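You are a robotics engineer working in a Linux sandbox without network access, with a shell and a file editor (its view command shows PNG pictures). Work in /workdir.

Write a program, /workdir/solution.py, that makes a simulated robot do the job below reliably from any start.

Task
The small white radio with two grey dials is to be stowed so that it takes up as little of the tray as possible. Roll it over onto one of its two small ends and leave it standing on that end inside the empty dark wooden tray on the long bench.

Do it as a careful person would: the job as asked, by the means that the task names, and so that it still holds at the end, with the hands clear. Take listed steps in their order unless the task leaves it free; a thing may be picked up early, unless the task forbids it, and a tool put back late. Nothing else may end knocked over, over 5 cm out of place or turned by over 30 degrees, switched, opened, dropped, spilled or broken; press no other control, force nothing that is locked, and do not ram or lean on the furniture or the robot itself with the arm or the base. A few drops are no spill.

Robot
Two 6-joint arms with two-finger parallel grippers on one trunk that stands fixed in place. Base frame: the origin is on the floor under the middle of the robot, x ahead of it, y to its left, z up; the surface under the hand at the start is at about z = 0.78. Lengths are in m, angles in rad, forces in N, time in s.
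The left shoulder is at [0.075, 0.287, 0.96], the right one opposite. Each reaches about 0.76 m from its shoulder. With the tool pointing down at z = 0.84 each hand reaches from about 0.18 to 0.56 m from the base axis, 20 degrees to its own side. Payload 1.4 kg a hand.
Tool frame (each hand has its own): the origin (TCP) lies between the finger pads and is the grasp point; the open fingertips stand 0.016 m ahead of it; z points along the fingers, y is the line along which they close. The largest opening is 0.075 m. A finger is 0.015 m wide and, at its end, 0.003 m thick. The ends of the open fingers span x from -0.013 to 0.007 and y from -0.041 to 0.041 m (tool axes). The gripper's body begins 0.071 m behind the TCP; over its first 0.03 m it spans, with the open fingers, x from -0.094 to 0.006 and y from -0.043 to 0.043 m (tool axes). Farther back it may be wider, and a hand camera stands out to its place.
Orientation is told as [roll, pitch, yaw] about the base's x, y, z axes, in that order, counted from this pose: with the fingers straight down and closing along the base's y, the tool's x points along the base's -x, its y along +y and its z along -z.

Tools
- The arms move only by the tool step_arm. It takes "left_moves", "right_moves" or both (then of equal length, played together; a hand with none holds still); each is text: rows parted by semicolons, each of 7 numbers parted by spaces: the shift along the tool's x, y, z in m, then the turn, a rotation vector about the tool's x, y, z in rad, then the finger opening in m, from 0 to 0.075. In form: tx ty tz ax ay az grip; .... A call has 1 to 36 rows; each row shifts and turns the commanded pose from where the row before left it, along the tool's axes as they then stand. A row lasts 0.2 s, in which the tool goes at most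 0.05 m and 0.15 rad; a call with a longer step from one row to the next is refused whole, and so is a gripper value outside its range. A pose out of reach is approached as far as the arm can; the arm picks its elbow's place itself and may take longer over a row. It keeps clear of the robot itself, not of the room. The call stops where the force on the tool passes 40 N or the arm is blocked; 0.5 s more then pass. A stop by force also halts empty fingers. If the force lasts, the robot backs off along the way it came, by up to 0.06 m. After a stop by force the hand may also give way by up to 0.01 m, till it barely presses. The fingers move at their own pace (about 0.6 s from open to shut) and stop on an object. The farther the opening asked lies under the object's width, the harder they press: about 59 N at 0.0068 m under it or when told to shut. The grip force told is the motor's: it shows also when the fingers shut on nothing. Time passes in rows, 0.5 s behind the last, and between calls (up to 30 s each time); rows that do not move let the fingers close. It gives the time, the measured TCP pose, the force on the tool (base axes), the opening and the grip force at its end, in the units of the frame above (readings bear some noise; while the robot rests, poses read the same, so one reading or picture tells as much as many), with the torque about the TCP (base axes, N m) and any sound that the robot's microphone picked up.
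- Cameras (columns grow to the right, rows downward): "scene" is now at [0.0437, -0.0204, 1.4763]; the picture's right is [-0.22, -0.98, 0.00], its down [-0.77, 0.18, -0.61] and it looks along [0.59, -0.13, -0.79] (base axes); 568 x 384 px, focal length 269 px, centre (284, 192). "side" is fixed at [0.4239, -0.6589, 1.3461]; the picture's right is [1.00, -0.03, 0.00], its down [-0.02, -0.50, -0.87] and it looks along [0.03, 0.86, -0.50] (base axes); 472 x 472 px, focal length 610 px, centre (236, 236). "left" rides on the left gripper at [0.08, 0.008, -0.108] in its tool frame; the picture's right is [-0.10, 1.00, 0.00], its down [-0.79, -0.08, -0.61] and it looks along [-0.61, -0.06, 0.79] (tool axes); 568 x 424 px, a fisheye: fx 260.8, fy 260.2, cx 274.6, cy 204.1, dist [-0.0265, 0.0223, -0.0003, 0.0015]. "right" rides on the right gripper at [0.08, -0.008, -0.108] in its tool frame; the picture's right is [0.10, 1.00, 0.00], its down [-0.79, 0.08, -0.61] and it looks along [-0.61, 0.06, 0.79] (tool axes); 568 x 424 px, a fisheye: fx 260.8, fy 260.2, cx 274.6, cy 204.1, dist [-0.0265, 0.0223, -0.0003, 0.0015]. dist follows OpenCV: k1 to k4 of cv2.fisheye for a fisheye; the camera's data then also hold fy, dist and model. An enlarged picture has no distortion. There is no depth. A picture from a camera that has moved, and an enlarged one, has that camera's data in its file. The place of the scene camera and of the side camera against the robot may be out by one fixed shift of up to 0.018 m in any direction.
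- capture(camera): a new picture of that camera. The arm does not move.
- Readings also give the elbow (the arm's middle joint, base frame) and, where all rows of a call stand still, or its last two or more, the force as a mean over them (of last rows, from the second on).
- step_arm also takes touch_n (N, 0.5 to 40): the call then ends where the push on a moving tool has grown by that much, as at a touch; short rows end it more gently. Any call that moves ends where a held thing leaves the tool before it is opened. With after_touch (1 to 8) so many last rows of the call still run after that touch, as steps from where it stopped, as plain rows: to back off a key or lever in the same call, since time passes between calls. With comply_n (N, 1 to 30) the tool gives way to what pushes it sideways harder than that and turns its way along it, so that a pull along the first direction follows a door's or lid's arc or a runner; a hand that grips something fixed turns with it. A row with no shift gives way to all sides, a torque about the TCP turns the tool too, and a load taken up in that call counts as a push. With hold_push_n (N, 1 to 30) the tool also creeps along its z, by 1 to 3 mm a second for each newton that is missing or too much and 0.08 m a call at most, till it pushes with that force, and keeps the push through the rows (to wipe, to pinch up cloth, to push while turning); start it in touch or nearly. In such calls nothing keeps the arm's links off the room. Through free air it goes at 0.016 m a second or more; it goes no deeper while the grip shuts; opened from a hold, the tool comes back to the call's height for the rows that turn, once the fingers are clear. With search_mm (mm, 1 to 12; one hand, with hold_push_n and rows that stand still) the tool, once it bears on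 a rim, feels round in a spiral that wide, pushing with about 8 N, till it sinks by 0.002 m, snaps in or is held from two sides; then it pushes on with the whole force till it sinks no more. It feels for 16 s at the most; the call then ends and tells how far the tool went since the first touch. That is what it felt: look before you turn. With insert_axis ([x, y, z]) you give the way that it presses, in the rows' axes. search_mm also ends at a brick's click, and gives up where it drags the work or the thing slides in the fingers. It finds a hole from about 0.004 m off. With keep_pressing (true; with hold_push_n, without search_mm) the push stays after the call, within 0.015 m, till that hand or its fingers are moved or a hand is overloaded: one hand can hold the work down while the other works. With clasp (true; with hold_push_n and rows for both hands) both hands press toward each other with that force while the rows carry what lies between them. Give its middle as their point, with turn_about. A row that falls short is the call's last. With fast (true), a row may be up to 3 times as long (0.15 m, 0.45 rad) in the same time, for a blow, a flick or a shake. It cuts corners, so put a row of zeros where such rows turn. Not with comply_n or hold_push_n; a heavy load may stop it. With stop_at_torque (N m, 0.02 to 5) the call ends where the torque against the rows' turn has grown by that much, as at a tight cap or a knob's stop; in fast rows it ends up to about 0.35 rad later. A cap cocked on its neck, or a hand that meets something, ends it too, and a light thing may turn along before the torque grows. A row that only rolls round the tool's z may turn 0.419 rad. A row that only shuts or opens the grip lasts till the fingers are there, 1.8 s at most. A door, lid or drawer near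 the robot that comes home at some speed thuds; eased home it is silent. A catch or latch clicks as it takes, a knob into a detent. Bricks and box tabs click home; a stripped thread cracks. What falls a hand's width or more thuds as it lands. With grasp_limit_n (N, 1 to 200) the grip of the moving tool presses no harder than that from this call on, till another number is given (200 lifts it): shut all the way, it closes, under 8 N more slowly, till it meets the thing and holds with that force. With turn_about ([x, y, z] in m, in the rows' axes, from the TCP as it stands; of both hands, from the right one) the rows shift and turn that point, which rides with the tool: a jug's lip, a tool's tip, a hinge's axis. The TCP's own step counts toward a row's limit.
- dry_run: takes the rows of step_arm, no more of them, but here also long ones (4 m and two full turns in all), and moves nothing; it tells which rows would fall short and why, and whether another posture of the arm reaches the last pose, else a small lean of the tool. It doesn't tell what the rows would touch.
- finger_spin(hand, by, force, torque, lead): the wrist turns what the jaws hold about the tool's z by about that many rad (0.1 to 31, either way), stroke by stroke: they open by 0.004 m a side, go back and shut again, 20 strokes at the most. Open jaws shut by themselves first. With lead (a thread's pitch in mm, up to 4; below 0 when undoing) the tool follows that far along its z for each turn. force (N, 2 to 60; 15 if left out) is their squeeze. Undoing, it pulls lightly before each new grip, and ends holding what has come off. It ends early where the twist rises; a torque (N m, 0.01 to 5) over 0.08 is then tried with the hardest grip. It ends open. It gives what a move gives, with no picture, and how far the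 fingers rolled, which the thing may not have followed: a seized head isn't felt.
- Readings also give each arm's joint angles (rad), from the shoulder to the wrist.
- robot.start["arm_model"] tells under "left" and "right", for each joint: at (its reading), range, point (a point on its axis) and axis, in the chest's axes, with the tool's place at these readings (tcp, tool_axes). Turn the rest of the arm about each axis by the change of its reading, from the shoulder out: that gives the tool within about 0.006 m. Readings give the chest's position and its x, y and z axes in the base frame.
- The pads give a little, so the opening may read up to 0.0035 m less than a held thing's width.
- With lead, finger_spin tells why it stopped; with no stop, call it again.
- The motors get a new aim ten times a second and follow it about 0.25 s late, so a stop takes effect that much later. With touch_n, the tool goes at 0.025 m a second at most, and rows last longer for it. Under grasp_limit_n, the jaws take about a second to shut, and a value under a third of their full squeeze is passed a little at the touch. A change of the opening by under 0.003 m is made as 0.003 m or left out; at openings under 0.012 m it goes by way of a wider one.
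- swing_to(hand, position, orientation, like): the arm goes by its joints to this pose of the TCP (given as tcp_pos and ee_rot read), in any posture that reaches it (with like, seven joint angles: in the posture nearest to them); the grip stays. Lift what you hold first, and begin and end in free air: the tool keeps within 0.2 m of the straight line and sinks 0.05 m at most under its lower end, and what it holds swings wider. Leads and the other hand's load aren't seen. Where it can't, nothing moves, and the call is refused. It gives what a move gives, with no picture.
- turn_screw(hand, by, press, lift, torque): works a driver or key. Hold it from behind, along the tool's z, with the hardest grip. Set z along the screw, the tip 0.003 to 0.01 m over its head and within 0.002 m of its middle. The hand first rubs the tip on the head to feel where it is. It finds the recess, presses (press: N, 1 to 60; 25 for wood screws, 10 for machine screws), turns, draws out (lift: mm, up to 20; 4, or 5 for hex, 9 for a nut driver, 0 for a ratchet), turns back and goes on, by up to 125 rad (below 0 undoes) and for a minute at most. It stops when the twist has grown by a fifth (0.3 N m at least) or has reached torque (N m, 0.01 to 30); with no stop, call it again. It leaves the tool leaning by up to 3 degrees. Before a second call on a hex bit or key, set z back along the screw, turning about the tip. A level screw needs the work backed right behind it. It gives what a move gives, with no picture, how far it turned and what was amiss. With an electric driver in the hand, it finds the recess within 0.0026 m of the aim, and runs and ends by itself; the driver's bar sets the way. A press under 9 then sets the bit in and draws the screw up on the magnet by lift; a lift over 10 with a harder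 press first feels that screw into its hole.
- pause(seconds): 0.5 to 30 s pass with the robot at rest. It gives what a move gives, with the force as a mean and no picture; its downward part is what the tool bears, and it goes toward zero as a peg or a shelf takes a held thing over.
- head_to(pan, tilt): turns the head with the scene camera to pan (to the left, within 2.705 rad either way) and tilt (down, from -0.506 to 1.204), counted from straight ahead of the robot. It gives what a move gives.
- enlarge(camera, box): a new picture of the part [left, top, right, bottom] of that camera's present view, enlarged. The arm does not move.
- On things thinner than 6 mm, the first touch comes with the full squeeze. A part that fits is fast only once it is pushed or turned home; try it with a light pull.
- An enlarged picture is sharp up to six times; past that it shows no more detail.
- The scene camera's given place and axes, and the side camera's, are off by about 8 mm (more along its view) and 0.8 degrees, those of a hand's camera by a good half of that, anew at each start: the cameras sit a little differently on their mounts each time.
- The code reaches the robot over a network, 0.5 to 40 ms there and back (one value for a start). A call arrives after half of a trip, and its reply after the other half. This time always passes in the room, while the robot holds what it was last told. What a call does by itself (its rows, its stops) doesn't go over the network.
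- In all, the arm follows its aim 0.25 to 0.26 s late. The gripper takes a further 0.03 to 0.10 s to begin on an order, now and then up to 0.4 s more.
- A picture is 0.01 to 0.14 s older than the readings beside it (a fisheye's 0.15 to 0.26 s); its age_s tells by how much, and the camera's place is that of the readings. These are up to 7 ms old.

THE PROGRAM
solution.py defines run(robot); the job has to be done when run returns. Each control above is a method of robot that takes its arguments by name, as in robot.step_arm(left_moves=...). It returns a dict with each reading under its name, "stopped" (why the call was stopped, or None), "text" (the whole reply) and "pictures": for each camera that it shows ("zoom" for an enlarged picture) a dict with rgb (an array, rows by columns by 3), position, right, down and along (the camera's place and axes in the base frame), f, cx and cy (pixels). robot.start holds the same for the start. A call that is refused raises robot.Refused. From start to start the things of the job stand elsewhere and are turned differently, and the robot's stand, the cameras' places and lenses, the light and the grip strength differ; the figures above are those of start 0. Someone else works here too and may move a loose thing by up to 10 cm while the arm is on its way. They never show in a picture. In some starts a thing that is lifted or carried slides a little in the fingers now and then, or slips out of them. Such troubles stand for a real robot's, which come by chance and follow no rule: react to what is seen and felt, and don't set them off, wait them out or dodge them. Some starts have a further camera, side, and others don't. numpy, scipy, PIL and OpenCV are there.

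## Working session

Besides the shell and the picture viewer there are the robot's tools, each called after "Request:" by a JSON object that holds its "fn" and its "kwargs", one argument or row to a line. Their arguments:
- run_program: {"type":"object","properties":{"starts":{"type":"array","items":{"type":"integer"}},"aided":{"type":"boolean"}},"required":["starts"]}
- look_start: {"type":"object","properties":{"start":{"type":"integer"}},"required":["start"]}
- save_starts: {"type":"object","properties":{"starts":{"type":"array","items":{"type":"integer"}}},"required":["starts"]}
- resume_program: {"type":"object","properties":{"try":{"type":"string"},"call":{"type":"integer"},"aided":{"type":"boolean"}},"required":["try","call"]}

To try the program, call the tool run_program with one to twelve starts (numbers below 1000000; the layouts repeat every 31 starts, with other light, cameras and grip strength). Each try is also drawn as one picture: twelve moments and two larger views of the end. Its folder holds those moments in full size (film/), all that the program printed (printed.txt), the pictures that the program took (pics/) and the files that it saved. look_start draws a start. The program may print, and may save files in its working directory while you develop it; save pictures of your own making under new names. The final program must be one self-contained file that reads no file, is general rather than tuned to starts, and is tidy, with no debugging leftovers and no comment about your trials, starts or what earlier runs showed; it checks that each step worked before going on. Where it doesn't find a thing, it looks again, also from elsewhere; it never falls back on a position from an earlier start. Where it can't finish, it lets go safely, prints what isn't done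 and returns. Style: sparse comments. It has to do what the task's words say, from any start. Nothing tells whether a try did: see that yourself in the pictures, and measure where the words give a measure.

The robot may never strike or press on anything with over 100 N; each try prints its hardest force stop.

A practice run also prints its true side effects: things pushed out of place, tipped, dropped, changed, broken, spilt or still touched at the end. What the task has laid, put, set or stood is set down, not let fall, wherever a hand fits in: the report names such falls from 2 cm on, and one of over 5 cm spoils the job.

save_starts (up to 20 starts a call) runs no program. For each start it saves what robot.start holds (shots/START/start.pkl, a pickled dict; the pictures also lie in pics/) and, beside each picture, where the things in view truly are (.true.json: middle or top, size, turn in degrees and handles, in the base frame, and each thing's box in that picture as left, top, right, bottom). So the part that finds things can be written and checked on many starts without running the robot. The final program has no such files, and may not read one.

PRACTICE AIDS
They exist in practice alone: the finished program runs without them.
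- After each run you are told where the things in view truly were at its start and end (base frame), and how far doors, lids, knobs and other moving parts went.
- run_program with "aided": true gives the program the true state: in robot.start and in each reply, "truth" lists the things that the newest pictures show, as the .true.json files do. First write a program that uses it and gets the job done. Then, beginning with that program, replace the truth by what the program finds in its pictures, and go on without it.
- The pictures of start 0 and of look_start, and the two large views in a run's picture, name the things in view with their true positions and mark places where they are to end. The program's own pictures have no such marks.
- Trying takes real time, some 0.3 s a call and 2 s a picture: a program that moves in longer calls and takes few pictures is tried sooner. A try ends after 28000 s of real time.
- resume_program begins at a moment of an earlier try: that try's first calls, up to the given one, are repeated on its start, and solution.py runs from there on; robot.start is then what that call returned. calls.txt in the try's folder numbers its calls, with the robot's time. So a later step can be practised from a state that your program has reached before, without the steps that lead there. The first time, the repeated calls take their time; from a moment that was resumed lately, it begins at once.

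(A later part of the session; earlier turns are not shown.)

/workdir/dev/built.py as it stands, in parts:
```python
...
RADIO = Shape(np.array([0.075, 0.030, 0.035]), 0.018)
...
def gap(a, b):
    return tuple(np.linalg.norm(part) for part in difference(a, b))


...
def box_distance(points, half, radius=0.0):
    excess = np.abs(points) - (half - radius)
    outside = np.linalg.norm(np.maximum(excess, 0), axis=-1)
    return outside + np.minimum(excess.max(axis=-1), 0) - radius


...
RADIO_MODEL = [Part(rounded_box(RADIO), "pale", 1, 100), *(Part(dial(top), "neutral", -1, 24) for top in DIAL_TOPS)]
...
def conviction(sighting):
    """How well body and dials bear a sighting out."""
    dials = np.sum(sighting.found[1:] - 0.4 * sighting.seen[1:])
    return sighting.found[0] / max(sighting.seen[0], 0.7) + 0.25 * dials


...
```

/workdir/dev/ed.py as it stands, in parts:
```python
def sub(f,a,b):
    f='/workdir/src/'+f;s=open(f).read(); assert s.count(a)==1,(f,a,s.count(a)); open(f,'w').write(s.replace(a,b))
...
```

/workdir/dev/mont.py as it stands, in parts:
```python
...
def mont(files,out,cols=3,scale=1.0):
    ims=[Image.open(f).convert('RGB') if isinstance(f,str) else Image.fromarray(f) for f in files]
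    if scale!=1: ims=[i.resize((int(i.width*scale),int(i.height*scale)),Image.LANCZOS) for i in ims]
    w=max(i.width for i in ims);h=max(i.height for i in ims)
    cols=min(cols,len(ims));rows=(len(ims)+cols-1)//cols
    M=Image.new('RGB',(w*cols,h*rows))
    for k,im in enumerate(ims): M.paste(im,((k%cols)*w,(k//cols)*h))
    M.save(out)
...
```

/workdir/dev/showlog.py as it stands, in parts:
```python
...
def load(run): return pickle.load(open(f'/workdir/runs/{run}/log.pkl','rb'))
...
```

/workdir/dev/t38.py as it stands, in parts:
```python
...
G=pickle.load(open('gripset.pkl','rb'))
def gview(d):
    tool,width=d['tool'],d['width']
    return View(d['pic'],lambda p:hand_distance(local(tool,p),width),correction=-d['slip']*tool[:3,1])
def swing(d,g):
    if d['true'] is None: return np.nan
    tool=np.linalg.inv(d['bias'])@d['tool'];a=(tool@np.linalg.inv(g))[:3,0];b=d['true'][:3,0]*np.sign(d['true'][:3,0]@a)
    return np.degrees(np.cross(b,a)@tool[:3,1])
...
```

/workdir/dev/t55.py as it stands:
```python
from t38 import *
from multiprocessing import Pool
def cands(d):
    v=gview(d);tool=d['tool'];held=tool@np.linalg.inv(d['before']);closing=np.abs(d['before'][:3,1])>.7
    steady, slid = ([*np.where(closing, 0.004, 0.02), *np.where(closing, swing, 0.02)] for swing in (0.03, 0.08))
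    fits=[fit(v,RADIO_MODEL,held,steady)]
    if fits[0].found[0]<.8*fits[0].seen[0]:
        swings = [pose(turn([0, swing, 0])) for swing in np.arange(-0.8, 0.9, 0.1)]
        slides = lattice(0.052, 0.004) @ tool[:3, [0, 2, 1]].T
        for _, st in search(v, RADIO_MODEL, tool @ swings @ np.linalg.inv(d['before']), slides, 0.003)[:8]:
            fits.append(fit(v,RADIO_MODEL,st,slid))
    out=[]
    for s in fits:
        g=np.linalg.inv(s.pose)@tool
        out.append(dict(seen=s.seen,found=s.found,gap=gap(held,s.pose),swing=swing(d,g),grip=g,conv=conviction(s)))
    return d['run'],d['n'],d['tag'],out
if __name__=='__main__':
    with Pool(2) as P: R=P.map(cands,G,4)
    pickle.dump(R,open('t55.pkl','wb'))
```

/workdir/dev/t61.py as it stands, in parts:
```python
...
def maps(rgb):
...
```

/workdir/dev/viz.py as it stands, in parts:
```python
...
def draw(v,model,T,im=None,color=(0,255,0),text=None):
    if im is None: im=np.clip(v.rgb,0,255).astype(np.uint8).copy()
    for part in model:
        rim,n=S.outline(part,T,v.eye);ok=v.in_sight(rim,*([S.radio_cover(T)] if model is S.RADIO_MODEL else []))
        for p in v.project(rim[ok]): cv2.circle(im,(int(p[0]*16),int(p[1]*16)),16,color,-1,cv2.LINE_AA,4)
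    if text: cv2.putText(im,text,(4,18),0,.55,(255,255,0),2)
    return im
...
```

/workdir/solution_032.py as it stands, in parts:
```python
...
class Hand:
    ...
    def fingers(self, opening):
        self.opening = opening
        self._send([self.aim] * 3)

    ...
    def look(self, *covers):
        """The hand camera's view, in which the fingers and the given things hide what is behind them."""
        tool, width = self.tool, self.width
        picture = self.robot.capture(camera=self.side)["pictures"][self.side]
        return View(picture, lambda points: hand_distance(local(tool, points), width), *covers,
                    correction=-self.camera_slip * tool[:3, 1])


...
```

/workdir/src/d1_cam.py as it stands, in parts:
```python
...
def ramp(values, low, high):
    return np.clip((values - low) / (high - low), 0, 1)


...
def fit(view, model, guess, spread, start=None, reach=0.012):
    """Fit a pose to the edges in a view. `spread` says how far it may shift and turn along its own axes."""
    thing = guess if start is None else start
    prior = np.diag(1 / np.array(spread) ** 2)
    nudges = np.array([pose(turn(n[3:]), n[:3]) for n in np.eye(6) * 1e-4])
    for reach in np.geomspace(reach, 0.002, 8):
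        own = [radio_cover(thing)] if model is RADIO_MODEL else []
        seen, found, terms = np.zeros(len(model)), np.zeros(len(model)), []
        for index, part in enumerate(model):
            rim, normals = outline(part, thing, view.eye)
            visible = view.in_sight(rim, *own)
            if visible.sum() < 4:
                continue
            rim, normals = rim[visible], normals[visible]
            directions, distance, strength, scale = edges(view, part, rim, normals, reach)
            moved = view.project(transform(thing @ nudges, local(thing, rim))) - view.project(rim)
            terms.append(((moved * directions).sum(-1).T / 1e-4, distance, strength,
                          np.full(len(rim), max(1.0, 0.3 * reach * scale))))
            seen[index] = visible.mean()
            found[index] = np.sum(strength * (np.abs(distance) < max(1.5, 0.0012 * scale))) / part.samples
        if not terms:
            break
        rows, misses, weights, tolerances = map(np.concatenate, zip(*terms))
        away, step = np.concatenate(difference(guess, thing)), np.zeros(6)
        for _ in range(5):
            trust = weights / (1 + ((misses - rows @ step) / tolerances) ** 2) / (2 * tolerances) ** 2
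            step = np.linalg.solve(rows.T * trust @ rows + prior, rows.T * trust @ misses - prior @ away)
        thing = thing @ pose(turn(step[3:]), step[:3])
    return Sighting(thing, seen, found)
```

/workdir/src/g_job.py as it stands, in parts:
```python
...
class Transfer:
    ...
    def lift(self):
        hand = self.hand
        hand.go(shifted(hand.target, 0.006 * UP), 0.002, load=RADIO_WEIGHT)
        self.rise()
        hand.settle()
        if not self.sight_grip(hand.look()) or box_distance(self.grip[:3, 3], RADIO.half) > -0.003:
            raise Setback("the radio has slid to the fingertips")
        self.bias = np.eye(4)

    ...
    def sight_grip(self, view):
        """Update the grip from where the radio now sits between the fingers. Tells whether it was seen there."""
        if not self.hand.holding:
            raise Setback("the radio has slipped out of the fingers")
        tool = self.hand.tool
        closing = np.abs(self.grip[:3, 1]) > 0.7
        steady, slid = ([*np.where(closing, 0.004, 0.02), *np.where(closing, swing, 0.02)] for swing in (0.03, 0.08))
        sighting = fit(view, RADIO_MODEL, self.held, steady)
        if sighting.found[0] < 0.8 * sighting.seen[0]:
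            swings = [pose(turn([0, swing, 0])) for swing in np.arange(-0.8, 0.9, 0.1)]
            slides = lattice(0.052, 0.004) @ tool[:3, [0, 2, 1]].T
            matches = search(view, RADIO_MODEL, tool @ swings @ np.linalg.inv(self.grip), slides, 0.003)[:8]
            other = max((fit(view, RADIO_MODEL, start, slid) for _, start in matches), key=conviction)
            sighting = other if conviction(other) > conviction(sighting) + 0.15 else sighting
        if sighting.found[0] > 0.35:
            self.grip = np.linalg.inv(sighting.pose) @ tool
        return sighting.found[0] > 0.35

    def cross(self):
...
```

View /workdir/pics/a.png

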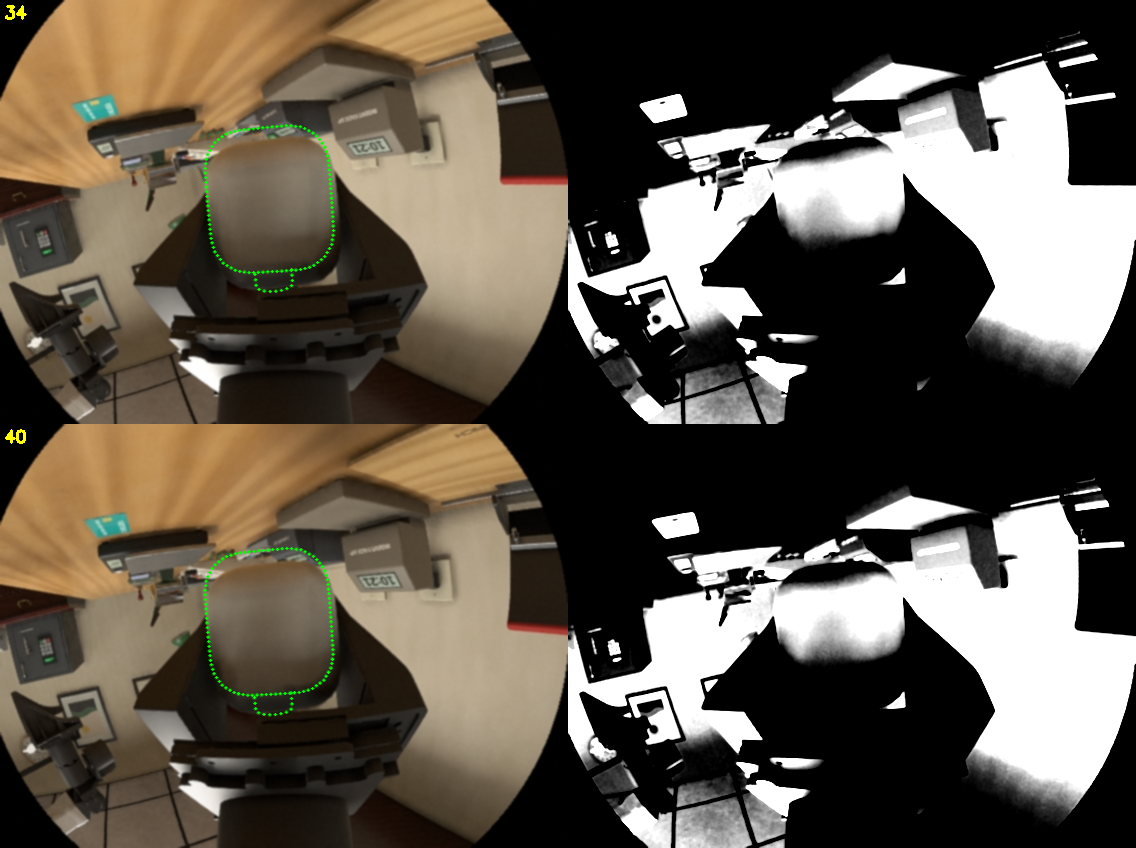

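```bash
cd /workdir/dev && python t55.py && cat > t66.py <<'EOF'
from t55 import *
R=pickle.load(open('t55.pkl','rb'));ims=[]
for d,r in zip(G,R):
    o=r[3];b=max(o[1:],key=lambda x:x['conv'],default=o[0]);b=b if b['conv']>o[0]['conv']+.15 else o[0]
    if b['found'][0]<.5 or box_distance(b['grip'][:3,3],RADIO.half)>-.01:
        print(r[:3],np.round(b['seen'],2),np.round(b['found'],2),'moved',np.round(b['gap'],3),'swing err',round(b['swing'],1),'depth',round(box_distance(b['grip'][:3,3],RADIO.half),3))
        ims.append(draw(gview(d),RADIO_MODEL,d['tool']@np.linalg.inv(b['grip']),text=d['run']+' '+str(d['n'])))
mont([cv2.resize(i,None,fx=.7,fy=.7,interpolation=cv2.INTER_AREA) for i in ims[:16]],'/workdir/pics/a.png',4)
EOF
python t66.py; grep -l "fingertips" /workdir/runs/*/printed.txt
```

```text
('016_start15', 68, 'lay_down') [1.   0.   0.54] [0.43 0.   0.42] moved [0.003 0.008] swing err 1.9 depth -0.016
('018_start23', 274, 'lift') [0.79 1.   1.  ] [0.69 0.44 0.57] moved [0.045 0.041] swing err -0.3 depth 0.017
('018_start23', 278, 'sight_tray') [0.77 1.   1.  ] [0.71 0.27 0.41] moved [0.001 0.014] swing err -0.3 depth 0.017
('018_start23', 282, 'sight_tray') [0.79 1.   1.  ] [0.58 0.28 0.15] moved [0.    0.004] swing err -4.0 depth 0.017
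('018_start23', 285, 'sight_tray') [0.79 1.   1.  ] [0.57 0.2  0.19] moved [0.    0.004] swing err -3.2 depth 0.017
('018_start23', 290, 'sight_tray') [0.79 1.   1.  ] [0.58 0.21 0.36] moved [0.    0.004] swing err -1.6 depth 0.017
('024_start24', 83, 'sight_tray') [1.   0.   0.62] [0.63 0.   0.13] moved [0.007 0.011] swing err 1.3 depth -0.009
('024_start4', 66, 'lift') [1.   0.   0.46] [0.37 0.   0.  ] moved [0.002 0.003] swing err -0.6 depth -0.027
('024_start4', 70, 'sight_tray') [1.  0.  0.5] [0.38 0.   0.  ] moved [0.002 0.008] swing err -2.0 depth -0.029
('030_start35', 21, 'lift') [1.   0.   0.62] [0.5  0.   0.38] moved [0.001 0.022] swing err -2.2 depth -0.029
('030_start35', 25, 'sight_tray') [1.   0.   0.62] [0.39 0.   0.41] moved [0.003 0.018] swing err -5.9 depth -0.028
('030_start42', 39, 'sight_tray') [1. 1. 1.] [0.42 0.2  0.23] moved [0.005 0.038] swing err 0.1 depth -0.03
('030_start42', 47, 'sight_tray') [0.94 1.   1.  ] [0.21 0.19 0.34] moved [0.002 0.034] swing err -1.6 depth -0.029
('035_start0', 34, 'lift') [1.   0.54 0.  ] [0.25 0.17 0.  ] moved [0.008 0.015] swing err 0.5 depth -0.026
('035_start0', 40, 'lay_down') [1.   0.54 0.  ] [0.23 0.17 0.  ] moved [0.008 0.008] swing err -0.3 depth -0.026
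('035_start0', 70, 'lift') [1.   0.54 0.  ] [0.24 0.29 0.  ] moved [0.003 0.012] swing err 0.0 depth -0.029
('035_start0', 76, 'lay_down') [1.   0.54 0.  ] [0.22 0.32 0.  ] moved [0.004 0.016] swing err -0.0 depth -0.029
/workdir/runs/035_start0/printed.txt
```

View /workdir/pics/a.png

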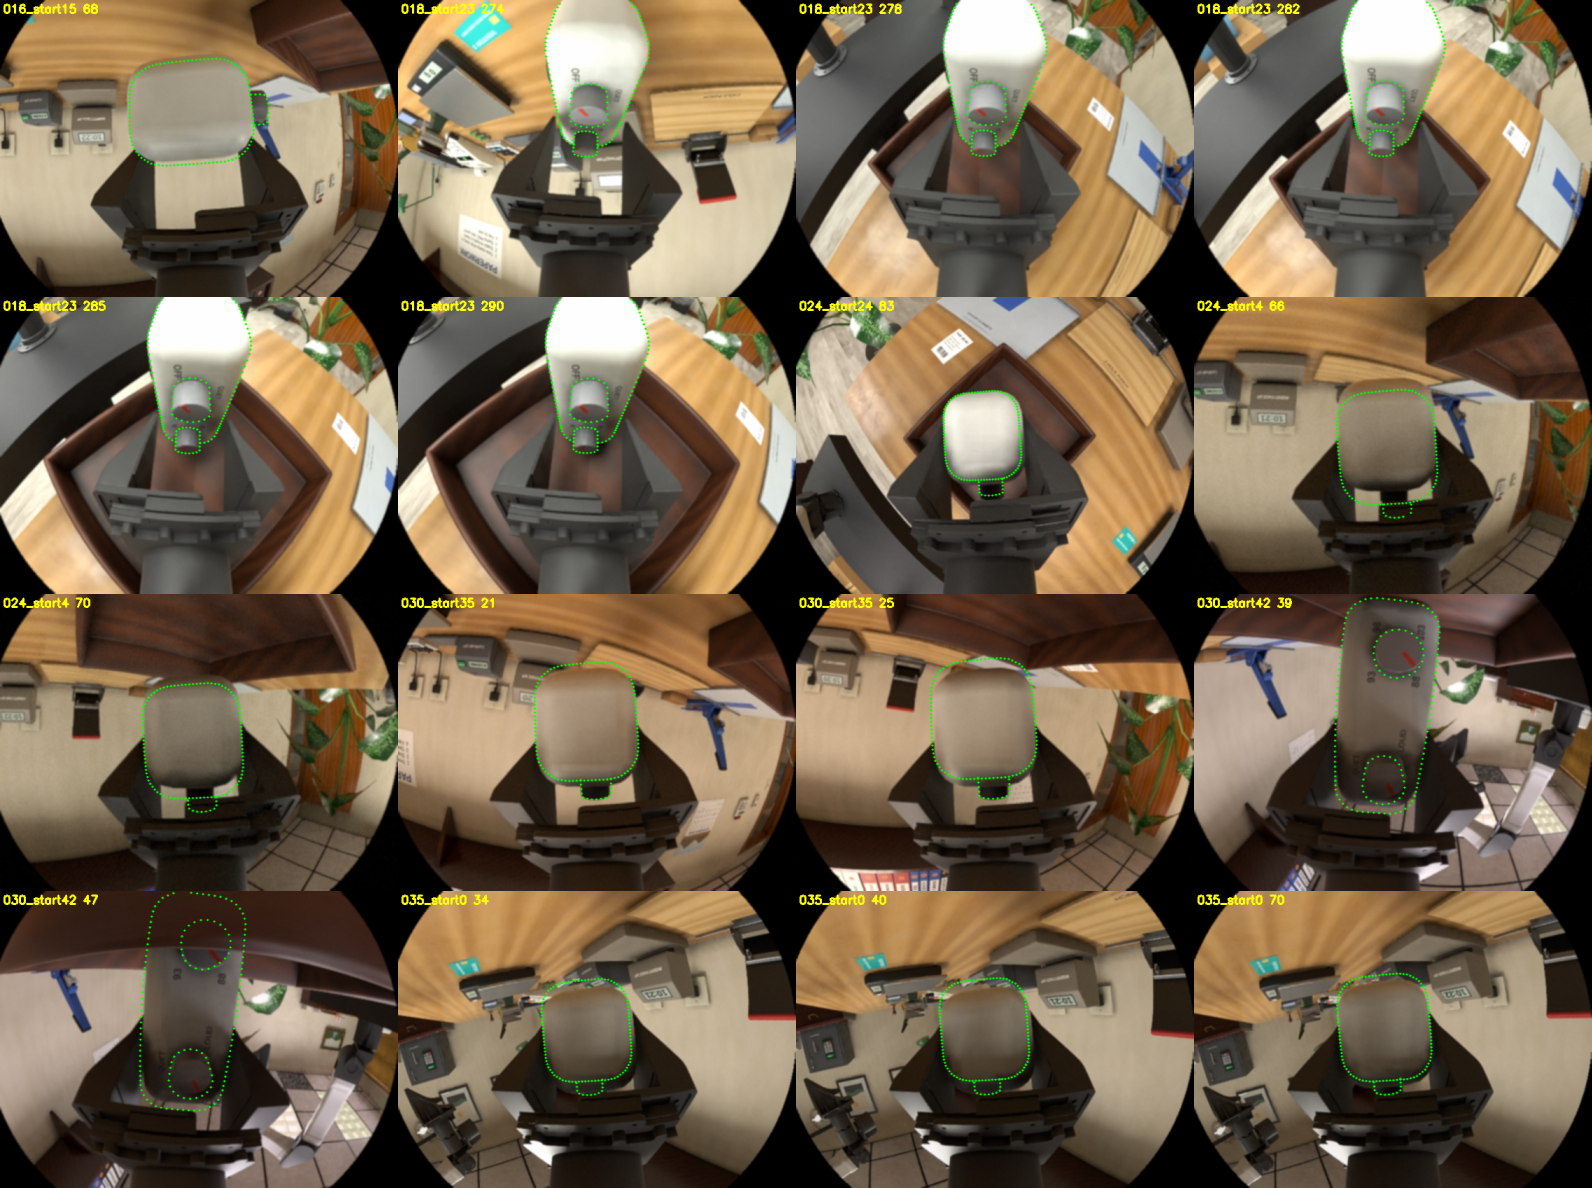

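```bash
cd /workdir/dev && sed -i 's/own = \[radio_cover(thing)\] if model is RADIO_MODEL else \[\]/own = [radio_cover(thing)] if len(model) == len(RADIO_MODEL) else []/' ../src/d1_cam.py && grep -n "own = " ../src/*.py && cat > t67.py <<'EOF'
from t55 import *
def shade_maps(v):
    L=v.maps['light'];logs=np.log(v.rgb+3)
    return {'a':ramp(L,-1.4,-1.0)*(1-v.maps['tray']*ramp(L,-.6,-1.)), 'b':ramp(L,-1.3,-.9),'c':ramp(L,-1.3,-.9)*ramp(L,.5,.2),'d':ramp(L,-1.1,-.7)}
SH=[RADIO_MODEL[0]._replace(material='shade',brightness=-1),*RADIO_MODEL[1:]]
def one(i):
    d=G[i];v=gview(d);tool=d['tool'];held=tool@np.linalg.inv(d['before']);closing=np.abs(d['before'][:3,1])>.7
    steady=[*np.where(closing, 0.004, 0.02), *np.where(closing, .03, 0.02)];out={}
    for k,m in shade_maps(v).items():
        v.maps['shade']=m;s=fit(v,SH,held,steady);g=np.linalg.inv(s.pose)@tool
        out[k]=dict(seen=s.seen,found=s.found,gap=gap(held,s.pose),swing=swing(d,g),grip=g,conv=conviction(s))
    return out
if __name__=='__main__':
    with Pool(2) as P: O=P.map(one,range(len(G)),4)
    pickle.dump(O,open('t67.pkl','wb'))
    R=pickle.load(open('t55.pkl','rb'))
    for d,r,o in zip(G,R,O):
        c=r[3];b=max(c[1:],key=lambda x:x['conv'],default=c[0]);b=b if b['conv']>c[0]['conv']+.15 else c[0]
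        if b['found'][0]<.55 or b['gap'][0]>.012: print(r[:3],'first %.2f best %.2f moved %.3f'%(c[0]['found'][0],b['found'][0],b['gap'][0]),[(k,round(x['found'][0],2),round(1000*x['gap'][0])) for k,x in o.items()])
EOF
python t67.py | sed 's/np.float64//g'
```

```text
../src/d1_cam.py:20:    brown = ramp(warmth, 0.25, 0.45) * np.maximum(ramp(redness, 0.44, 0.52), ramp(light, -0.7, -1.0))
../src/d1_cam.py:168:        own = [radio_cover(thing)] if len(model) == len(RADIO_MODEL) else []
../src/e_motion.py:25:        self.aim_known = True
../src/e_motion.py:74:            self.aim_known = False
../src/e_motion.py:119:            self.aim, self.aim_known = aside, True
../src/g_job.py:252:    failed_grasps, set_down = [], True
../src/g_job.py:265:            set_down = attempt(transfer.carry_out)
('014_start8', 23, 'lift') first 0.55 best 0.55 moved 0.008 [('a', (0.5), 9), ('b', (0.46), 9), ('c', (0.46), 9), ('d', (0.5), 9)]
('016_start15', 68, 'lay_down') first 0.43 best 0.43 moved 0.003 [('a', (0.34), 1), ('b', (0.36), 1), ('c', (0.4), 1), ('d', (0.39), 1)]
('018_start23', 274, 'lift') first 0.09 best 0.69 moved 0.045 [('a', (0.23), 26), ('b', (0.25), 26), ('c', (0.23), 26), ('d', (0.25), 26)]
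('024_start24', 79, 'lift') first 0.67 best 0.67 moved 0.034 [('a', (0.2), 9), ('b', (0.21), 9), ('c', (0.21), 9), ('d', (0.35), 9)]
('024_start4', 66, 'lift') first 0.37 best 0.37 moved 0.002 [('a', (0.52), 9), ('b', (0.54), 9), ('c', (0.57), 9), ('d', (0.53), 9)]
('024_start4', 70, 'sight_tray') first 0.38 best 0.38 moved 0.002 [('a', (0.58), 8), ('b', (0.56), 8), ('c', (0.56), 8), ('d', (0.44), 12)]
('024_start7', 50, 'lift') first 0.53 best 0.53 moved 0.001 [('a', (0.54), 1), ('b', (0.54), 1), ('c', (0.54), 1), ('d', (0.51), 1)]
('030_start35', 21, 'lift') first 0.50 best 0.50 moved 0.001 [('a', (0.68), 4), ('b', (0.67), 4), ('c', (0.7), 4), ('d', (0.65), 4)]
('030_start35', 25, 'sight_tray') first 0.39 best 0.39 moved 0.003 [('a', (0.67), 4), ('b', (0.68), 4), ('c', (0.76), 4), ('d', (0.66), 4)]
('030_start39', 35, 'lift') first 0.51 best 0.51 moved 0.004 [('a', (0.65), 4), ('b', (0.64), 4), ('c', (0.64), 4), ('d', (0.66), 4)]
('030_start42', 39, 'sight_tray') first 0.42 best 0.42 moved 0.005 [('a', (0.6), 1), ('b', (0.6), 1), ('c', (0.49), 1), ('d', (0.53), 1)]
('030_start42', 47, 'sight_tray') first 0.21 best 0.21 moved 0.002 [('a', (0.43), 5), ('b', (0.41), 5), ('c', (0.36), 5), ('d', (0.36), 5)]
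('031_start46', 19, 'lift') first 0.54 best 0.54 moved 0.001 [('a', (0.56), 3), ('b', (0.58), 3), ('c', (0.59), 3), ('d', (0.59), 3)]
('031_start54', 24, 'sight_tray') first 0.33 best 0.68 moved 0.016 [('a', (0.49), 11), ('b', (0.35), 10), ('c', (0.34), 10), ('d', (0.37), 10)]
('031_start54', 27, 'sight_tray') first 0.46 best 0.70 moved 0.038 [('a', (0.22), 18), ('b', (0.23), 23), ('c', (0.17), 18), ('d', (0.18), 23)]
('035_start0', 34, 'lift') first 0.25 best 0.25 moved 0.008 [('a', (0.33), 12), ('b', (0.32), 11), ('c', (0.32), 11), ('d', (0.26), 14)]
('035_start0', 40, 'lay_down') first 0.23 best 0.23 moved 0.008 [('a', (0.25), 8), ('b', (0.28), 9), ('c', (0.28), 9), ('d', (0.31), 12)]
('035_start0', 70, 'lift') first 0.24 best 0.24 moved 0.003 [('a', (0.36), 4), ('b', (0.46), 4), ('c', (0.46), 4), ('d', (0.42), 4)]
('035_start0', 76, 'lay_down') first 0.22 best 0.22 moved 0.004 [('a', (0.34), 3), ('b', (0.41), 3), ('c', (0.41), 3), ('d', (0.42), 5)]
('035_start63', 23, 'sight_tray') first 0.58 best 0.82 moved 0.014 [('a', (0.27), 3), ('b', (0.21), 2), ('c', (0.17), 6), ('d', (0.29), 2)]
```

```bash
cd /workdir/dev && cat > e4.py <<'EOF'
from ed import *
sub('d1_cam.py','if len(model) == len(RADIO_MODEL) else []','if model is RADIO_MODEL else []')
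sub('g_job.py','''        if not self.sight_grip(hand.look()) or box_distance(self.grip[:3, 3], RADIO.half) > -0.003:
''','''        self.sight_grip(hand.look())
        if box_distance(self.grip[:3, 3], RADIO.half) > -0.003:
''')
sub('g_job.py','''"""Update the grip from where the radio now sits between the fingers. Tells whether it was seen there."""''','''"""Check that the radio is still held, and update the grip from where it now sits between the fingers."""''')
sub('g_job.py','''            self.grip = np.linalg.inv(sighting.pose) @ tool
        return sighting.found[0] > 0.35
''','''            self.grip = np.linalg.inv(sighting.pose) @ tool
''')
EOF
python e4.py; cd /workdir && ./build.sh && diff <(cat src/*.py) solution_032.py
```

```text
1357 solution.py
278c278
< def straddles(grips, dial_room=0.014):
---
> def straddles(grips):
282c282
<     return np.all((body > np.where(FINGERS, 0.001, 0.012)) & (dials > np.where(FINGERS, 0.004, dial_room)), axis=-1)
---
>     return np.all((body > np.where(FINGERS, 0.001, 0.012)) & (dials > np.where(FINGERS, 0.004, 0.014)), axis=-1)
401,405c401,403
<             for height in shallow + np.array([0.004, 0.007, 0.010]):
<                 grip = pose(np.column_stack([np.cross(y, z), y, z]), end * offset * axes[0] + height * near)
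<                 if straddles(np.array([backed_off(grip, distance) for distance in (0, 0.02, 0.04)]), 0.02).all():
<                     yield grip, end, -4 * offset - 150 * offset ** 2 - 10 * height - 20 * shallow
<                     break
---
>             grip = pose(np.column_stack([np.cross(y, z), y, z]), end * offset * axes[0] + (0.004 + shallow) * near)
>             if straddles(np.array([backed_off(grip, distance) for distance in (0, 0.02, 0.04)])).all():
>                 yield grip, end, -4 * offset - 150 * offset ** 2 - 30 * shallow
531,532c529
<     brown = ramp(warmth, 0.25, 0.45) * np.maximum(ramp(redness, 0.44, 0.52), ramp(light, -0.7, -1.0))
<     tray = brown * ramp(light, -0.2, -0.5) * ramp(light, -2.6, -2.1)
---
>     tray = ramp(warmth, 0.15, 0.35) * ramp(redness, 0.44, 0.52) * ramp(light, -0.2, -0.5) * ramp(light, -2.6, -2.1)
729,732c726,729
<     spread = resting_spread(guess, 0.02, 0.012, 0.1)
<     matches = search(view, TRAY_MODEL, spun(guess, 90), lattice(0.02, 0.005), 0.008)
<     fits = [fit(view, TRAY_MODEL, shifted(match, offset), spread, reach=0.016)
<             for _, match in matches for offset in lattice(0.025, 0.025)]
---
>     fits = []
>     for yaw in (0, np.pi / 2):
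>         thing = search(view, TRAY_MODEL, [guess @ pose(turn(yaw * UP))], lattice(0.02, 0.005), 0.008)[0][1]
>         fits.append(fit(view, TRAY_MODEL, thing, resting_spread(thing, 0.02, 0.012, 0.1), reach=0.016))
745,746c742
<     fits = [fit(view, TRAY_MODEL, expected, spread, start, 0.015) for start in starts]
<     return max(fits, key=lambda sighting: agreement(sighting) - 3 * gap(expected, sighting.pose)[0])
---
>     return max((fit(view, TRAY_MODEL, expected, spread, start, 0.015) for start in starts), key=agreement)
1142,1143c1138
<         self.sight_grip(hand.look())
<         if box_distance(self.grip[:3, 3], RADIO.half) > -0.003:
---
>         if not self.sight_grip(hand.look()) or box_distance(self.grip[:3, 3], RADIO.half) > -0.003:
1152c1147
<         """Check that the radio is still held, and update the grip from where it now sits between the fingers."""
---
>         """Update the grip from where the radio now sits between the fingers. Tells whether it was seen there."""
1162,1164c1157,1159
<             matches = search(view, RADIO_MODEL, tool @ swings @ np.linalg.inv(self.grip), slides, 0.003)[:8]
<             other = max((fit(view, RADIO_MODEL, start, slid) for _, start in matches), key=conviction)
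<             sighting = other if conviction(other) > conviction(sighting) + 0.15 else sighting
---
>             for _, start in search(view, RADIO_MODEL, tool @ swings @ np.linalg.inv(self.grip), slides, 0.003)[:4]:
>                 other = fit(view, RADIO_MODEL, start, slid)
>                 sighting = other if other.found[0] > sighting.found[0] + 0.1 else sighting
1166a1162
>         return sighting.found[0] > 0.35
```

Request:
{"fn": "run_program", "kwargs": {
  "starts": [0,3105,9307,59,42,35],
  "aided": true
}}

```text
start 0: the program ran to its end; ended at 109 s after 53 calls; force stops 0; side effects: none; picture: runs/036_start0/film.png
truly, at the start (base frame, m): battery radio middle [0.58, -0.125, 0.815], turned -53.0 degrees; wooden desk tray middle [0.45, 0.1, 0.807], turned 90.0 degrees; battery radio volume dial middle [0.558, -0.1, 0.858], turned to -0.0 degrees (shut 0.0, open 240.0); battery radio tuning dial middle [0.598, -0.153, 0.858], turned to -0.0 degrees (shut 0.0, open 270.0); visitor badge middle [0.51, -0.33, 0.78], turned -87.0 degrees; taxi receipt middle [0.52, 0.33, 0.781], its own corners [[0.48, 0.362, 0.78], [0.475, 0.306, 0.78], [0.56, 0.298, 0.78], [0.565, 0.355, 0.78]], 100% lying open
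truly, at the end (base frame, m): battery radio middle [0.473, 0.074, 0.859], turned -4.0 degrees; wooden desk tray middle [0.45, 0.1, 0.807], turned 90.0 degrees; postal scale tare key middle [0.502, -0.545, 0.81], slid to -0.0 (shut 0.0, open 0.002); visitor badge middle [0.51, -0.33, 0.78], turned -87.0 degrees; taxi receipt middle [0.52, 0.33, 0.781], its own corners [[0.48, 0.362, 0.78], [0.475, 0.306, 0.78], [0.56, 0.298, 0.78], [0.565, 0.355, 0.78]], 100% lying open; postal scale middle [0.58, -0.49, 0.799], turned -90.0 degrees; battery radio volume dial middle [0.434, 0.092, 0.892], turned to 0.0 degrees (shut 0.0, open 240.0); battery radio tuning dial middle [0.434, 0.092, 0.826], turned to 0.0 degrees (shut 0.0, open 270.0); top bench drawer near the plant middle [0.438, 0.28, 0.64], slid to 0.0 (shut 0.0, open 0.39)
truly, parts that move: battery radio volume dial turns from 0 (shut) to 240 (open) degrees: -0 at the start, -0 to -0 on the way, 0 at the end; battery radio tuning dial turns from 0 (shut) to 270 (open) degrees: -0 at the start, -0 to -0 on the way, 0 at the end; top bench drawer near the plant slides from 0 (shut) to 390 (open) mm: 0 at the start, 0 to 0 on the way, 0 at the end; postal scale tare key slides from 0 (shut) to 2 (open) mm: -0 at the start, -0 to -0 on the way, -0 at the end; two-hole punch lever turns from 0 (shut) to 50 (open) degrees: -0 at the start, -0 to -0 on the way, -0 at the end; label printer print key slides from 0 (shut) to 2 (open) mm: -0 at the start, -0 to -0 on the way, -0 at the end; heavy stapler lever turns from 0 (shut) to 50 (open) degrees: -0 at the start, -0 to -0 on the way, -0 at the end
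Setback: the radio is no longer where it was.
Done: the radio stands on its end inside the tray.

start 3105: the program ran to its end; ended at 73 s after 40 calls; force stops 0; side effects: none; picture: runs/036_start3105/film.png
truly, at the start (base frame, m): battery radio middle [0.496, -0.02, 0.815], turned -40.0 degrees; wooden desk tray middle [0.45, 0.2, 0.807], turned 90.0 degrees; visitor badge middle [0.51, -0.23, 0.78], turned -87.0 degrees; postal scale tare key middle [0.502, -0.445, 0.81], slid to -0.0 (shut 0.0, open 0.002); postal scale middle [0.58, -0.39, 0.799], turned -90.0 degrees; battery radio volume dial middle [0.469, -0.001, 0.858], turned to -0.0 degrees (shut 0.0, open 240.0); battery radio tuning dial middle [0.519, -0.044, 0.858], turned to -0.0 degrees (shut 0.0, open 270.0); sharpener crank middle [0.68, -0.575, 0.841], turned to 0.0 degrees (shut 0.0, open 360.0); taxi receipt middle [0.52, 0.43, 0.781], its own corners [[0.48, 0.462, 0.78], [0.475, 0.405, 0.78], [0.56, 0.398, 0.78], [0.565, 0.455, 0.78]], 100% lying open; label printer print key middle [0.838, -0.341, 0.851], slid to -0.0 (shut 0.0, open 0.002)
truly, at the end (base frame, m): battery radio middle [0.451, 0.14, 0.859], turned -52.0 degrees; wooden desk tray middle [0.45, 0.2, 0.807], turned 90.0 degrees; postal scale tare key middle [0.502, -0.445, 0.81], slid to -0.0 (shut 0.0, open 0.002); battery radio volume dial middle [0.446, 0.183, 0.892], turned to 0.0 degrees (shut 0.0, open 240.0); taxi receipt middle [0.52, 0.43, 0.781], its own corners [[0.48, 0.462, 0.78], [0.475, 0.405, 0.78], [0.56, 0.398, 0.78], [0.565, 0.455, 0.78]], 100% lying open; battery radio tuning dial middle [0.446, 0.183, 0.826], turned to 0.0 degrees (shut 0.0, open 270.0); postal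 scale middle [0.58, -0.39, 0.799], turned -90.0 degrees; visitor badge middle [0.51, -0.23, 0.78], turned -87.0 degrees; top bench drawer near the plant middle [0.438, 0.38, 0.64], slid to 0.0 (shut 0.0, open 0.39)
truly, parts that move: postal scale tare key slides from 0 (shut) to 2 (open) mm: -0 at the start, -0 to -0 on the way, -0 at the end; battery radio volume dial turns from 0 (shut) to 240 (open) degrees: -0 at the start, -0 to -0 on the way, 0 at the end; battery radio tuning dial turns from 0 (shut) to 270 (open) degrees: -0 at the start, -0 to -0 on the way, 0 at the end; sharpener crank turns from 0 (shut) to 360 (open) degrees: 0 at the start, 0 to 0 on the way, 0 at the end; label printer print key slides from 0 (shut) to 2 (open) mm: -0 at the start, -0 to -0 on the way, -0 at the end; top bench drawer near the plant slides from 0 (shut) to 390 (open) mm: 0 at the start, 0 to 0 on the way, 0 at the end; heavy stapler lever turns from 0 (shut) to 50 (open) degrees: -0 at the start, -0 to -0 on the way, -0 at the end
Done: the radio stands on its end inside the tray.

start 9307: the program ran to its end; ended at 142 s after 72 calls; force stops 0; side effects: none; picture: runs/036_start9307/film.png
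truly, at the start (base frame, m): battery radio middle [0.548, -0.125, 0.815], turned -46.0 degrees; wooden desk tray middle [0.4, 0.1, 0.807], turned 90.0 degrees; postal scale tare key middle [0.452, -0.545, 0.81], slid to -0.0 (shut 0.0, open 0.002); visitor badge middle [0.46, -0.33, 0.78], turned -87.0 degrees; postal scale middle [0.53, -0.49, 0.799], turned -90.0 degrees; battery radio volume dial middle [0.523, -0.103, 0.858], turned to -0.0 degrees (shut 0.0, open 240.0); taxi receipt middle [0.47, 0.33, 0.781], its own corners [[0.43, 0.362, 0.78], [0.425, 0.305, 0.78], [0.51, 0.298, 0.78], [0.515, 0.355, 0.78]], 100% lying open; battery radio tuning dial middle [0.569, -0.151, 0.858], turned to -0.0 degrees (shut 0.0, open 270.0)
truly, at the end (base frame, m): battery radio middle [0.422, 0.124, 0.859], turned 21.0 degrees; wooden desk tray middle [0.4, 0.1, 0.807], turned 90.0 degrees; postal scale tare key middle [0.452, -0.545, 0.81], slid to -0.0 (shut 0.0, open 0.002); visitor badge middle [0.46, -0.33, 0.78], turned -87.0 degrees; taxi receipt middle [0.47, 0.33, 0.781], its own corners [[0.43, 0.362, 0.78], [0.425, 0.305, 0.78], [0.51, 0.298, 0.78], [0.515, 0.355, 0.78]], 100% lying open; postal scale middle [0.53, -0.49, 0.799], turned -90.0 degrees; battery radio volume dial middle [0.387, 0.099, 0.892], turned to 0.0 degrees (shut 0.0, open 240.0); battery radio tuning dial middle [0.387, 0.099, 0.826], turned to 0.0 degrees (shut 0.0, open 270.0); plant leaf middle [0.15, 0.831, 0.917], turned to -0.1 degrees (shut -40.0, open 40.0)
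truly, parts that move: postal scale tare key slides from 0 (shut) to 2 (open) mm: -0 at the start, -0 to -0 on the way, -0 at the end; battery radio volume dial turns from 0 (shut) to 240 (open) degrees: -0 at the start, -0 to -0 on the way, 0 at the end; battery radio tuning dial turns from 0 (shut) to 270 (open) degrees: -0 at the start, -0 to -0 on the way, 0 at the end; two-hole punch lever turns from 0 (shut) to 50 (open) degrees: -0 at the start, -0 to -0 on the way, -0 at the end; label printer print key slides from 0 (shut) to 2 (open) mm: -0 at the start, -0 to -0 on the way, -0 at the end; heavy stapler lever turns from 0 (shut) to 50 (open) degrees: -0 at the start, -0 to -0 on the way, -0 at the end; plant leaf turns from -40 (shut) to 40 (open) degrees: -0.1 at the start, -0.1 to -0.1 on the way, -0.1 at the end
Setback: the radio is no longer where it was.
Setback: the left arm stopped: stopped in row 8 (left hand): the held thing left the tool; the commanded pose is now the measured one.
Done: the radio stands on its end inside the tray.

start 59: the program ran to its end; ended at 80 s after 41 calls; force stops 0; side effects: none; picture: runs/036_start59/film.png
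truly, at the start (base frame, m): battery radio middle [0.565, -0.212, 0.815], turned -145.0 degrees; wooden desk tray middle [0.395, 0.062, 0.807], turned -13.0 degrees; taxi receipt middle [0.52, 0.33, 0.781], its own corners [[0.48, 0.362, 0.78], [0.475, 0.306, 0.78], [0.56, 0.298, 0.78], [0.565, 0.355, 0.78]], 100% lying open; postal scale tare key middle [0.502, -0.545, 0.81], slid to -0.0 (shut 0.0, open 0.002); top bench drawer near the plant middle [0.438, 0.28, 0.64], slid to 0.0 (shut 0.0, open 0.39); visitor badge middle [0.51, -0.33, 0.78], turned -87.0 degrees; postal scale middle [0.58, -0.49, 0.799], turned -90.0 degrees; battery radio tuning dial middle [0.536, -0.228, 0.858], turned to 0.0 degrees (shut 0.0, open 270.0)
truly, at the end (base frame, m): battery radio middle [0.393, 0.06, 0.859], turned -66.0 degrees; wooden desk tray middle [0.395, 0.062, 0.807], turned -13.0 degrees; postal scale tare key middle [0.502, -0.545, 0.81], slid to -0.0 (shut 0.0, open 0.002); visitor badge middle [0.51, -0.33, 0.78], turned -87.0 degrees; taxi receipt middle [0.52, 0.33, 0.781], its own corners [[0.48, 0.362, 0.78], [0.475, 0.306, 0.78], [0.56, 0.298, 0.78], [0.565, 0.355, 0.78]], 100% lying open; postal scale middle [0.58, -0.49, 0.799], turned -90.0 degrees; top bench drawer near the plant middle [0.438, 0.28, 0.64], slid to 0.0 (shut 0.0, open 0.39); battery radio tuning dial middle [0.411, 0.02, 0.892], turned to 0.0 degrees (shut 0.0, open 270.0)
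truly, parts that move: postal scale tare key slides from 0 (shut) to 2 (open) mm: -0 at the start, -0 to -0 on the way, -0 at the end; top bench drawer near the plant slides from 0 (shut) to 390 (open) mm: 0 at the start, 0 to 0 on the way, 0 at the end; battery radio tuning dial turns from 0 (shut) to 270 (open) degrees: 0 at the start, 0 to 0 on the way, 0 at the end; battery radio volume dial turns from 0 (shut) to 240 (open) degrees: 0 at the start, 0 to 0 on the way, 0 at the end; label printer print key slides from 0 (shut) to 2 (open) mm: -0 at the start, -0 to -0 on the way, -0 at the end; plant leaf turns from -40 (shut) to 40 (open) degrees: -0.1 at the start, -0.1 to -0.1 on the way, -0.1 at the end; label printer lid turns from 0 (shut) to 95 (open) degrees: -0 at the start, -0 to -0 on the way, -0 at the end
Done: the radio stands on its end inside the tray.

start 42: the program ran to its end; ended at 75 s after 40 calls; force stops 0; side effects: none; picture: runs/036_start42/film.png
truly, at the start (base frame, m): battery radio middle [0.499, -0.034, 0.815], turned 172.0 degrees; wooden desk tray middle [0.401, 0.169, 0.807], turned 8.0 degrees; battery radio tuning dial middle [0.467, -0.026, 0.858], turned to 0.0 degrees (shut 0.0, open 270.0); battery radio volume dial middle [0.532, -0.035, 0.858], turned to 0.0 degrees (shut 0.0, open 240.0); visitor badge middle [0.51, -0.28, 0.78], turned -87.0 degrees; taxi receipt middle [0.52, 0.38, 0.781], its own corners [[0.48, 0.412, 0.78], [0.475, 0.356, 0.78], [0.56, 0.348, 0.78], [0.565, 0.405, 0.78]], 100% lying open
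truly, at the end (base frame, m): battery radio middle [0.408, 0.117, 0.859], turned 93.0 degrees; wooden desk tray middle [0.401, 0.169, 0.807], turned 8.0 degrees; postal scale tare key middle [0.502, -0.495, 0.81], slid to -0.0 (shut 0.0, open 0.002); battery radio tuning dial middle [0.404, 0.16, 0.892], turned to 0.0 degrees (shut 0.0, open 270.0); taxi receipt middle [0.52, 0.38, 0.781], its own corners [[0.48, 0.412, 0.78], [0.475, 0.356, 0.78], [0.56, 0.348, 0.78], [0.565, 0.405, 0.78]], 100% lying open; battery radio volume dial middle [0.404, 0.16, 0.826], turned to 0.0 degrees (shut 0.0, open 240.0); visitor badge middle [0.51, -0.28, 0.78], turned -87.0 degrees; postal scale middle [0.58, -0.44, 0.799], turned -90.0 degrees; top bench drawer near the plant middle [0.438, 0.33, 0.64], slid to 0.0 (shut 0.0, open 0.39)
truly, parts that move: battery radio tuning dial turns from 0 (shut) to 270 (open) degrees: 0 at the start, 0 to 0 on the way, 0 at the end; battery radio volume dial turns from 0 (shut) to 240 (open) degrees: 0 at the start, 0 to 0 on the way, 0 at the end; top bench drawer near the plant slides from 0 (shut) to 390 (open) mm: 0 at the start, 0 to 0 on the way, 0 at the end; postal scale tare key slides from 0 (shut) to 2 (open) mm: -0 at the start, -0 to -0 on the way, -0 at the end; middle bench drawer near the plant slides from 0 (shut) to 390 (open) mm: 0 at the start, 0 to 0 on the way, 0 at the end; heavy stapler lever turns from 0 (shut) to 50 (open) degrees: -0 at the start, -0 to -0 on the way, -0 at the end
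Done: the radio stands on its end inside the tray.

start 35: the program ran to its end; ended at 119 s after 59 calls; force stops 0; side effects: none; picture: runs/036_start35/film.png
truly, at the start (base frame, m): battery radio middle [0.625, -0.059, 0.815], turned -162.0 degrees; wooden desk tray middle [0.475, 0.178, 0.807], turned 94.0 degrees; postal scale tare key middle [0.552, -0.445, 0.81], slid to -0.0 (shut 0.0, open 0.002); battery radio tuning dial middle [0.593, -0.066, 0.858], turned to -0.0 degrees (shut 0.0, open 270.0); postal scale middle [0.63, -0.39, 0.799], turned -90.0 degrees; visitor badge middle [0.56, -0.23, 0.78], turned -87.0 degrees
truly, at the end (base frame, m): battery radio middle [0.427, 0.126, 0.859], turned -156.0 degrees; wooden desk tray middle [0.475, 0.178, 0.807], turned 94.0 degrees; battery radio tuning dial middle [0.384, 0.13, 0.892], turned to 0.0 degrees (shut 0.0, open 270.0); postal scale tare key middle [0.552, -0.445, 0.81], slid to -0.0 (shut 0.0, open 0.002); battery radio volume dial middle [0.384, 0.13, 0.826], turned to 0.0 degrees (shut 0.0, open 240.0); taxi receipt middle [0.57, 0.43, 0.781], its own corners [[0.53, 0.462, 0.78], [0.525, 0.405, 0.78], [0.61, 0.398, 0.78], [0.615, 0.455, 0.78]], 100% lying open; visitor badge middle [0.56, -0.23, 0.78], turned -87.0 degrees; postal scale middle [0.63, -0.39, 0.799], turned -90.0 degrees; top bench drawer near the plant middle [0.488, 0.38, 0.64], slid to 0.0 (shut 0.0, open 0.39)
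truly, parts that move: postal scale tare key slides from 0 (shut) to 2 (open) mm: -0 at the start, -0 to -0 on the way, -0 at the end; battery radio tuning dial turns from 0 (shut) to 270 (open) degrees: -0 at the start, -0 to -0 on the way, 0 at the end; top bench drawer near the plant slides from 0 (shut) to 390 (open) mm: 0 at the start, 0 to 0 on the way, 0 at the end; battery radio volume dial turns from 0 (shut) to 240 (open) degrees: -0 at the start, -0 to -0 on the way, 0 at the end; label printer print key slides from 0 (shut) to 2 (open) mm: -0 at the start, -0 to -0 on the way, -0 at the end; label printer lid turns from 0 (shut) to 95 (open) degrees: -0 at the start, -0 to -0 on the way, -0 at the end; two-hole punch lever turns from 0 (shut) to 50 (open) degrees: -0 at the start, -0 to -0 on the way, -0 at the end
Setback: something is in the hand's way.
Done: the radio stands on its end inside the tray.
```

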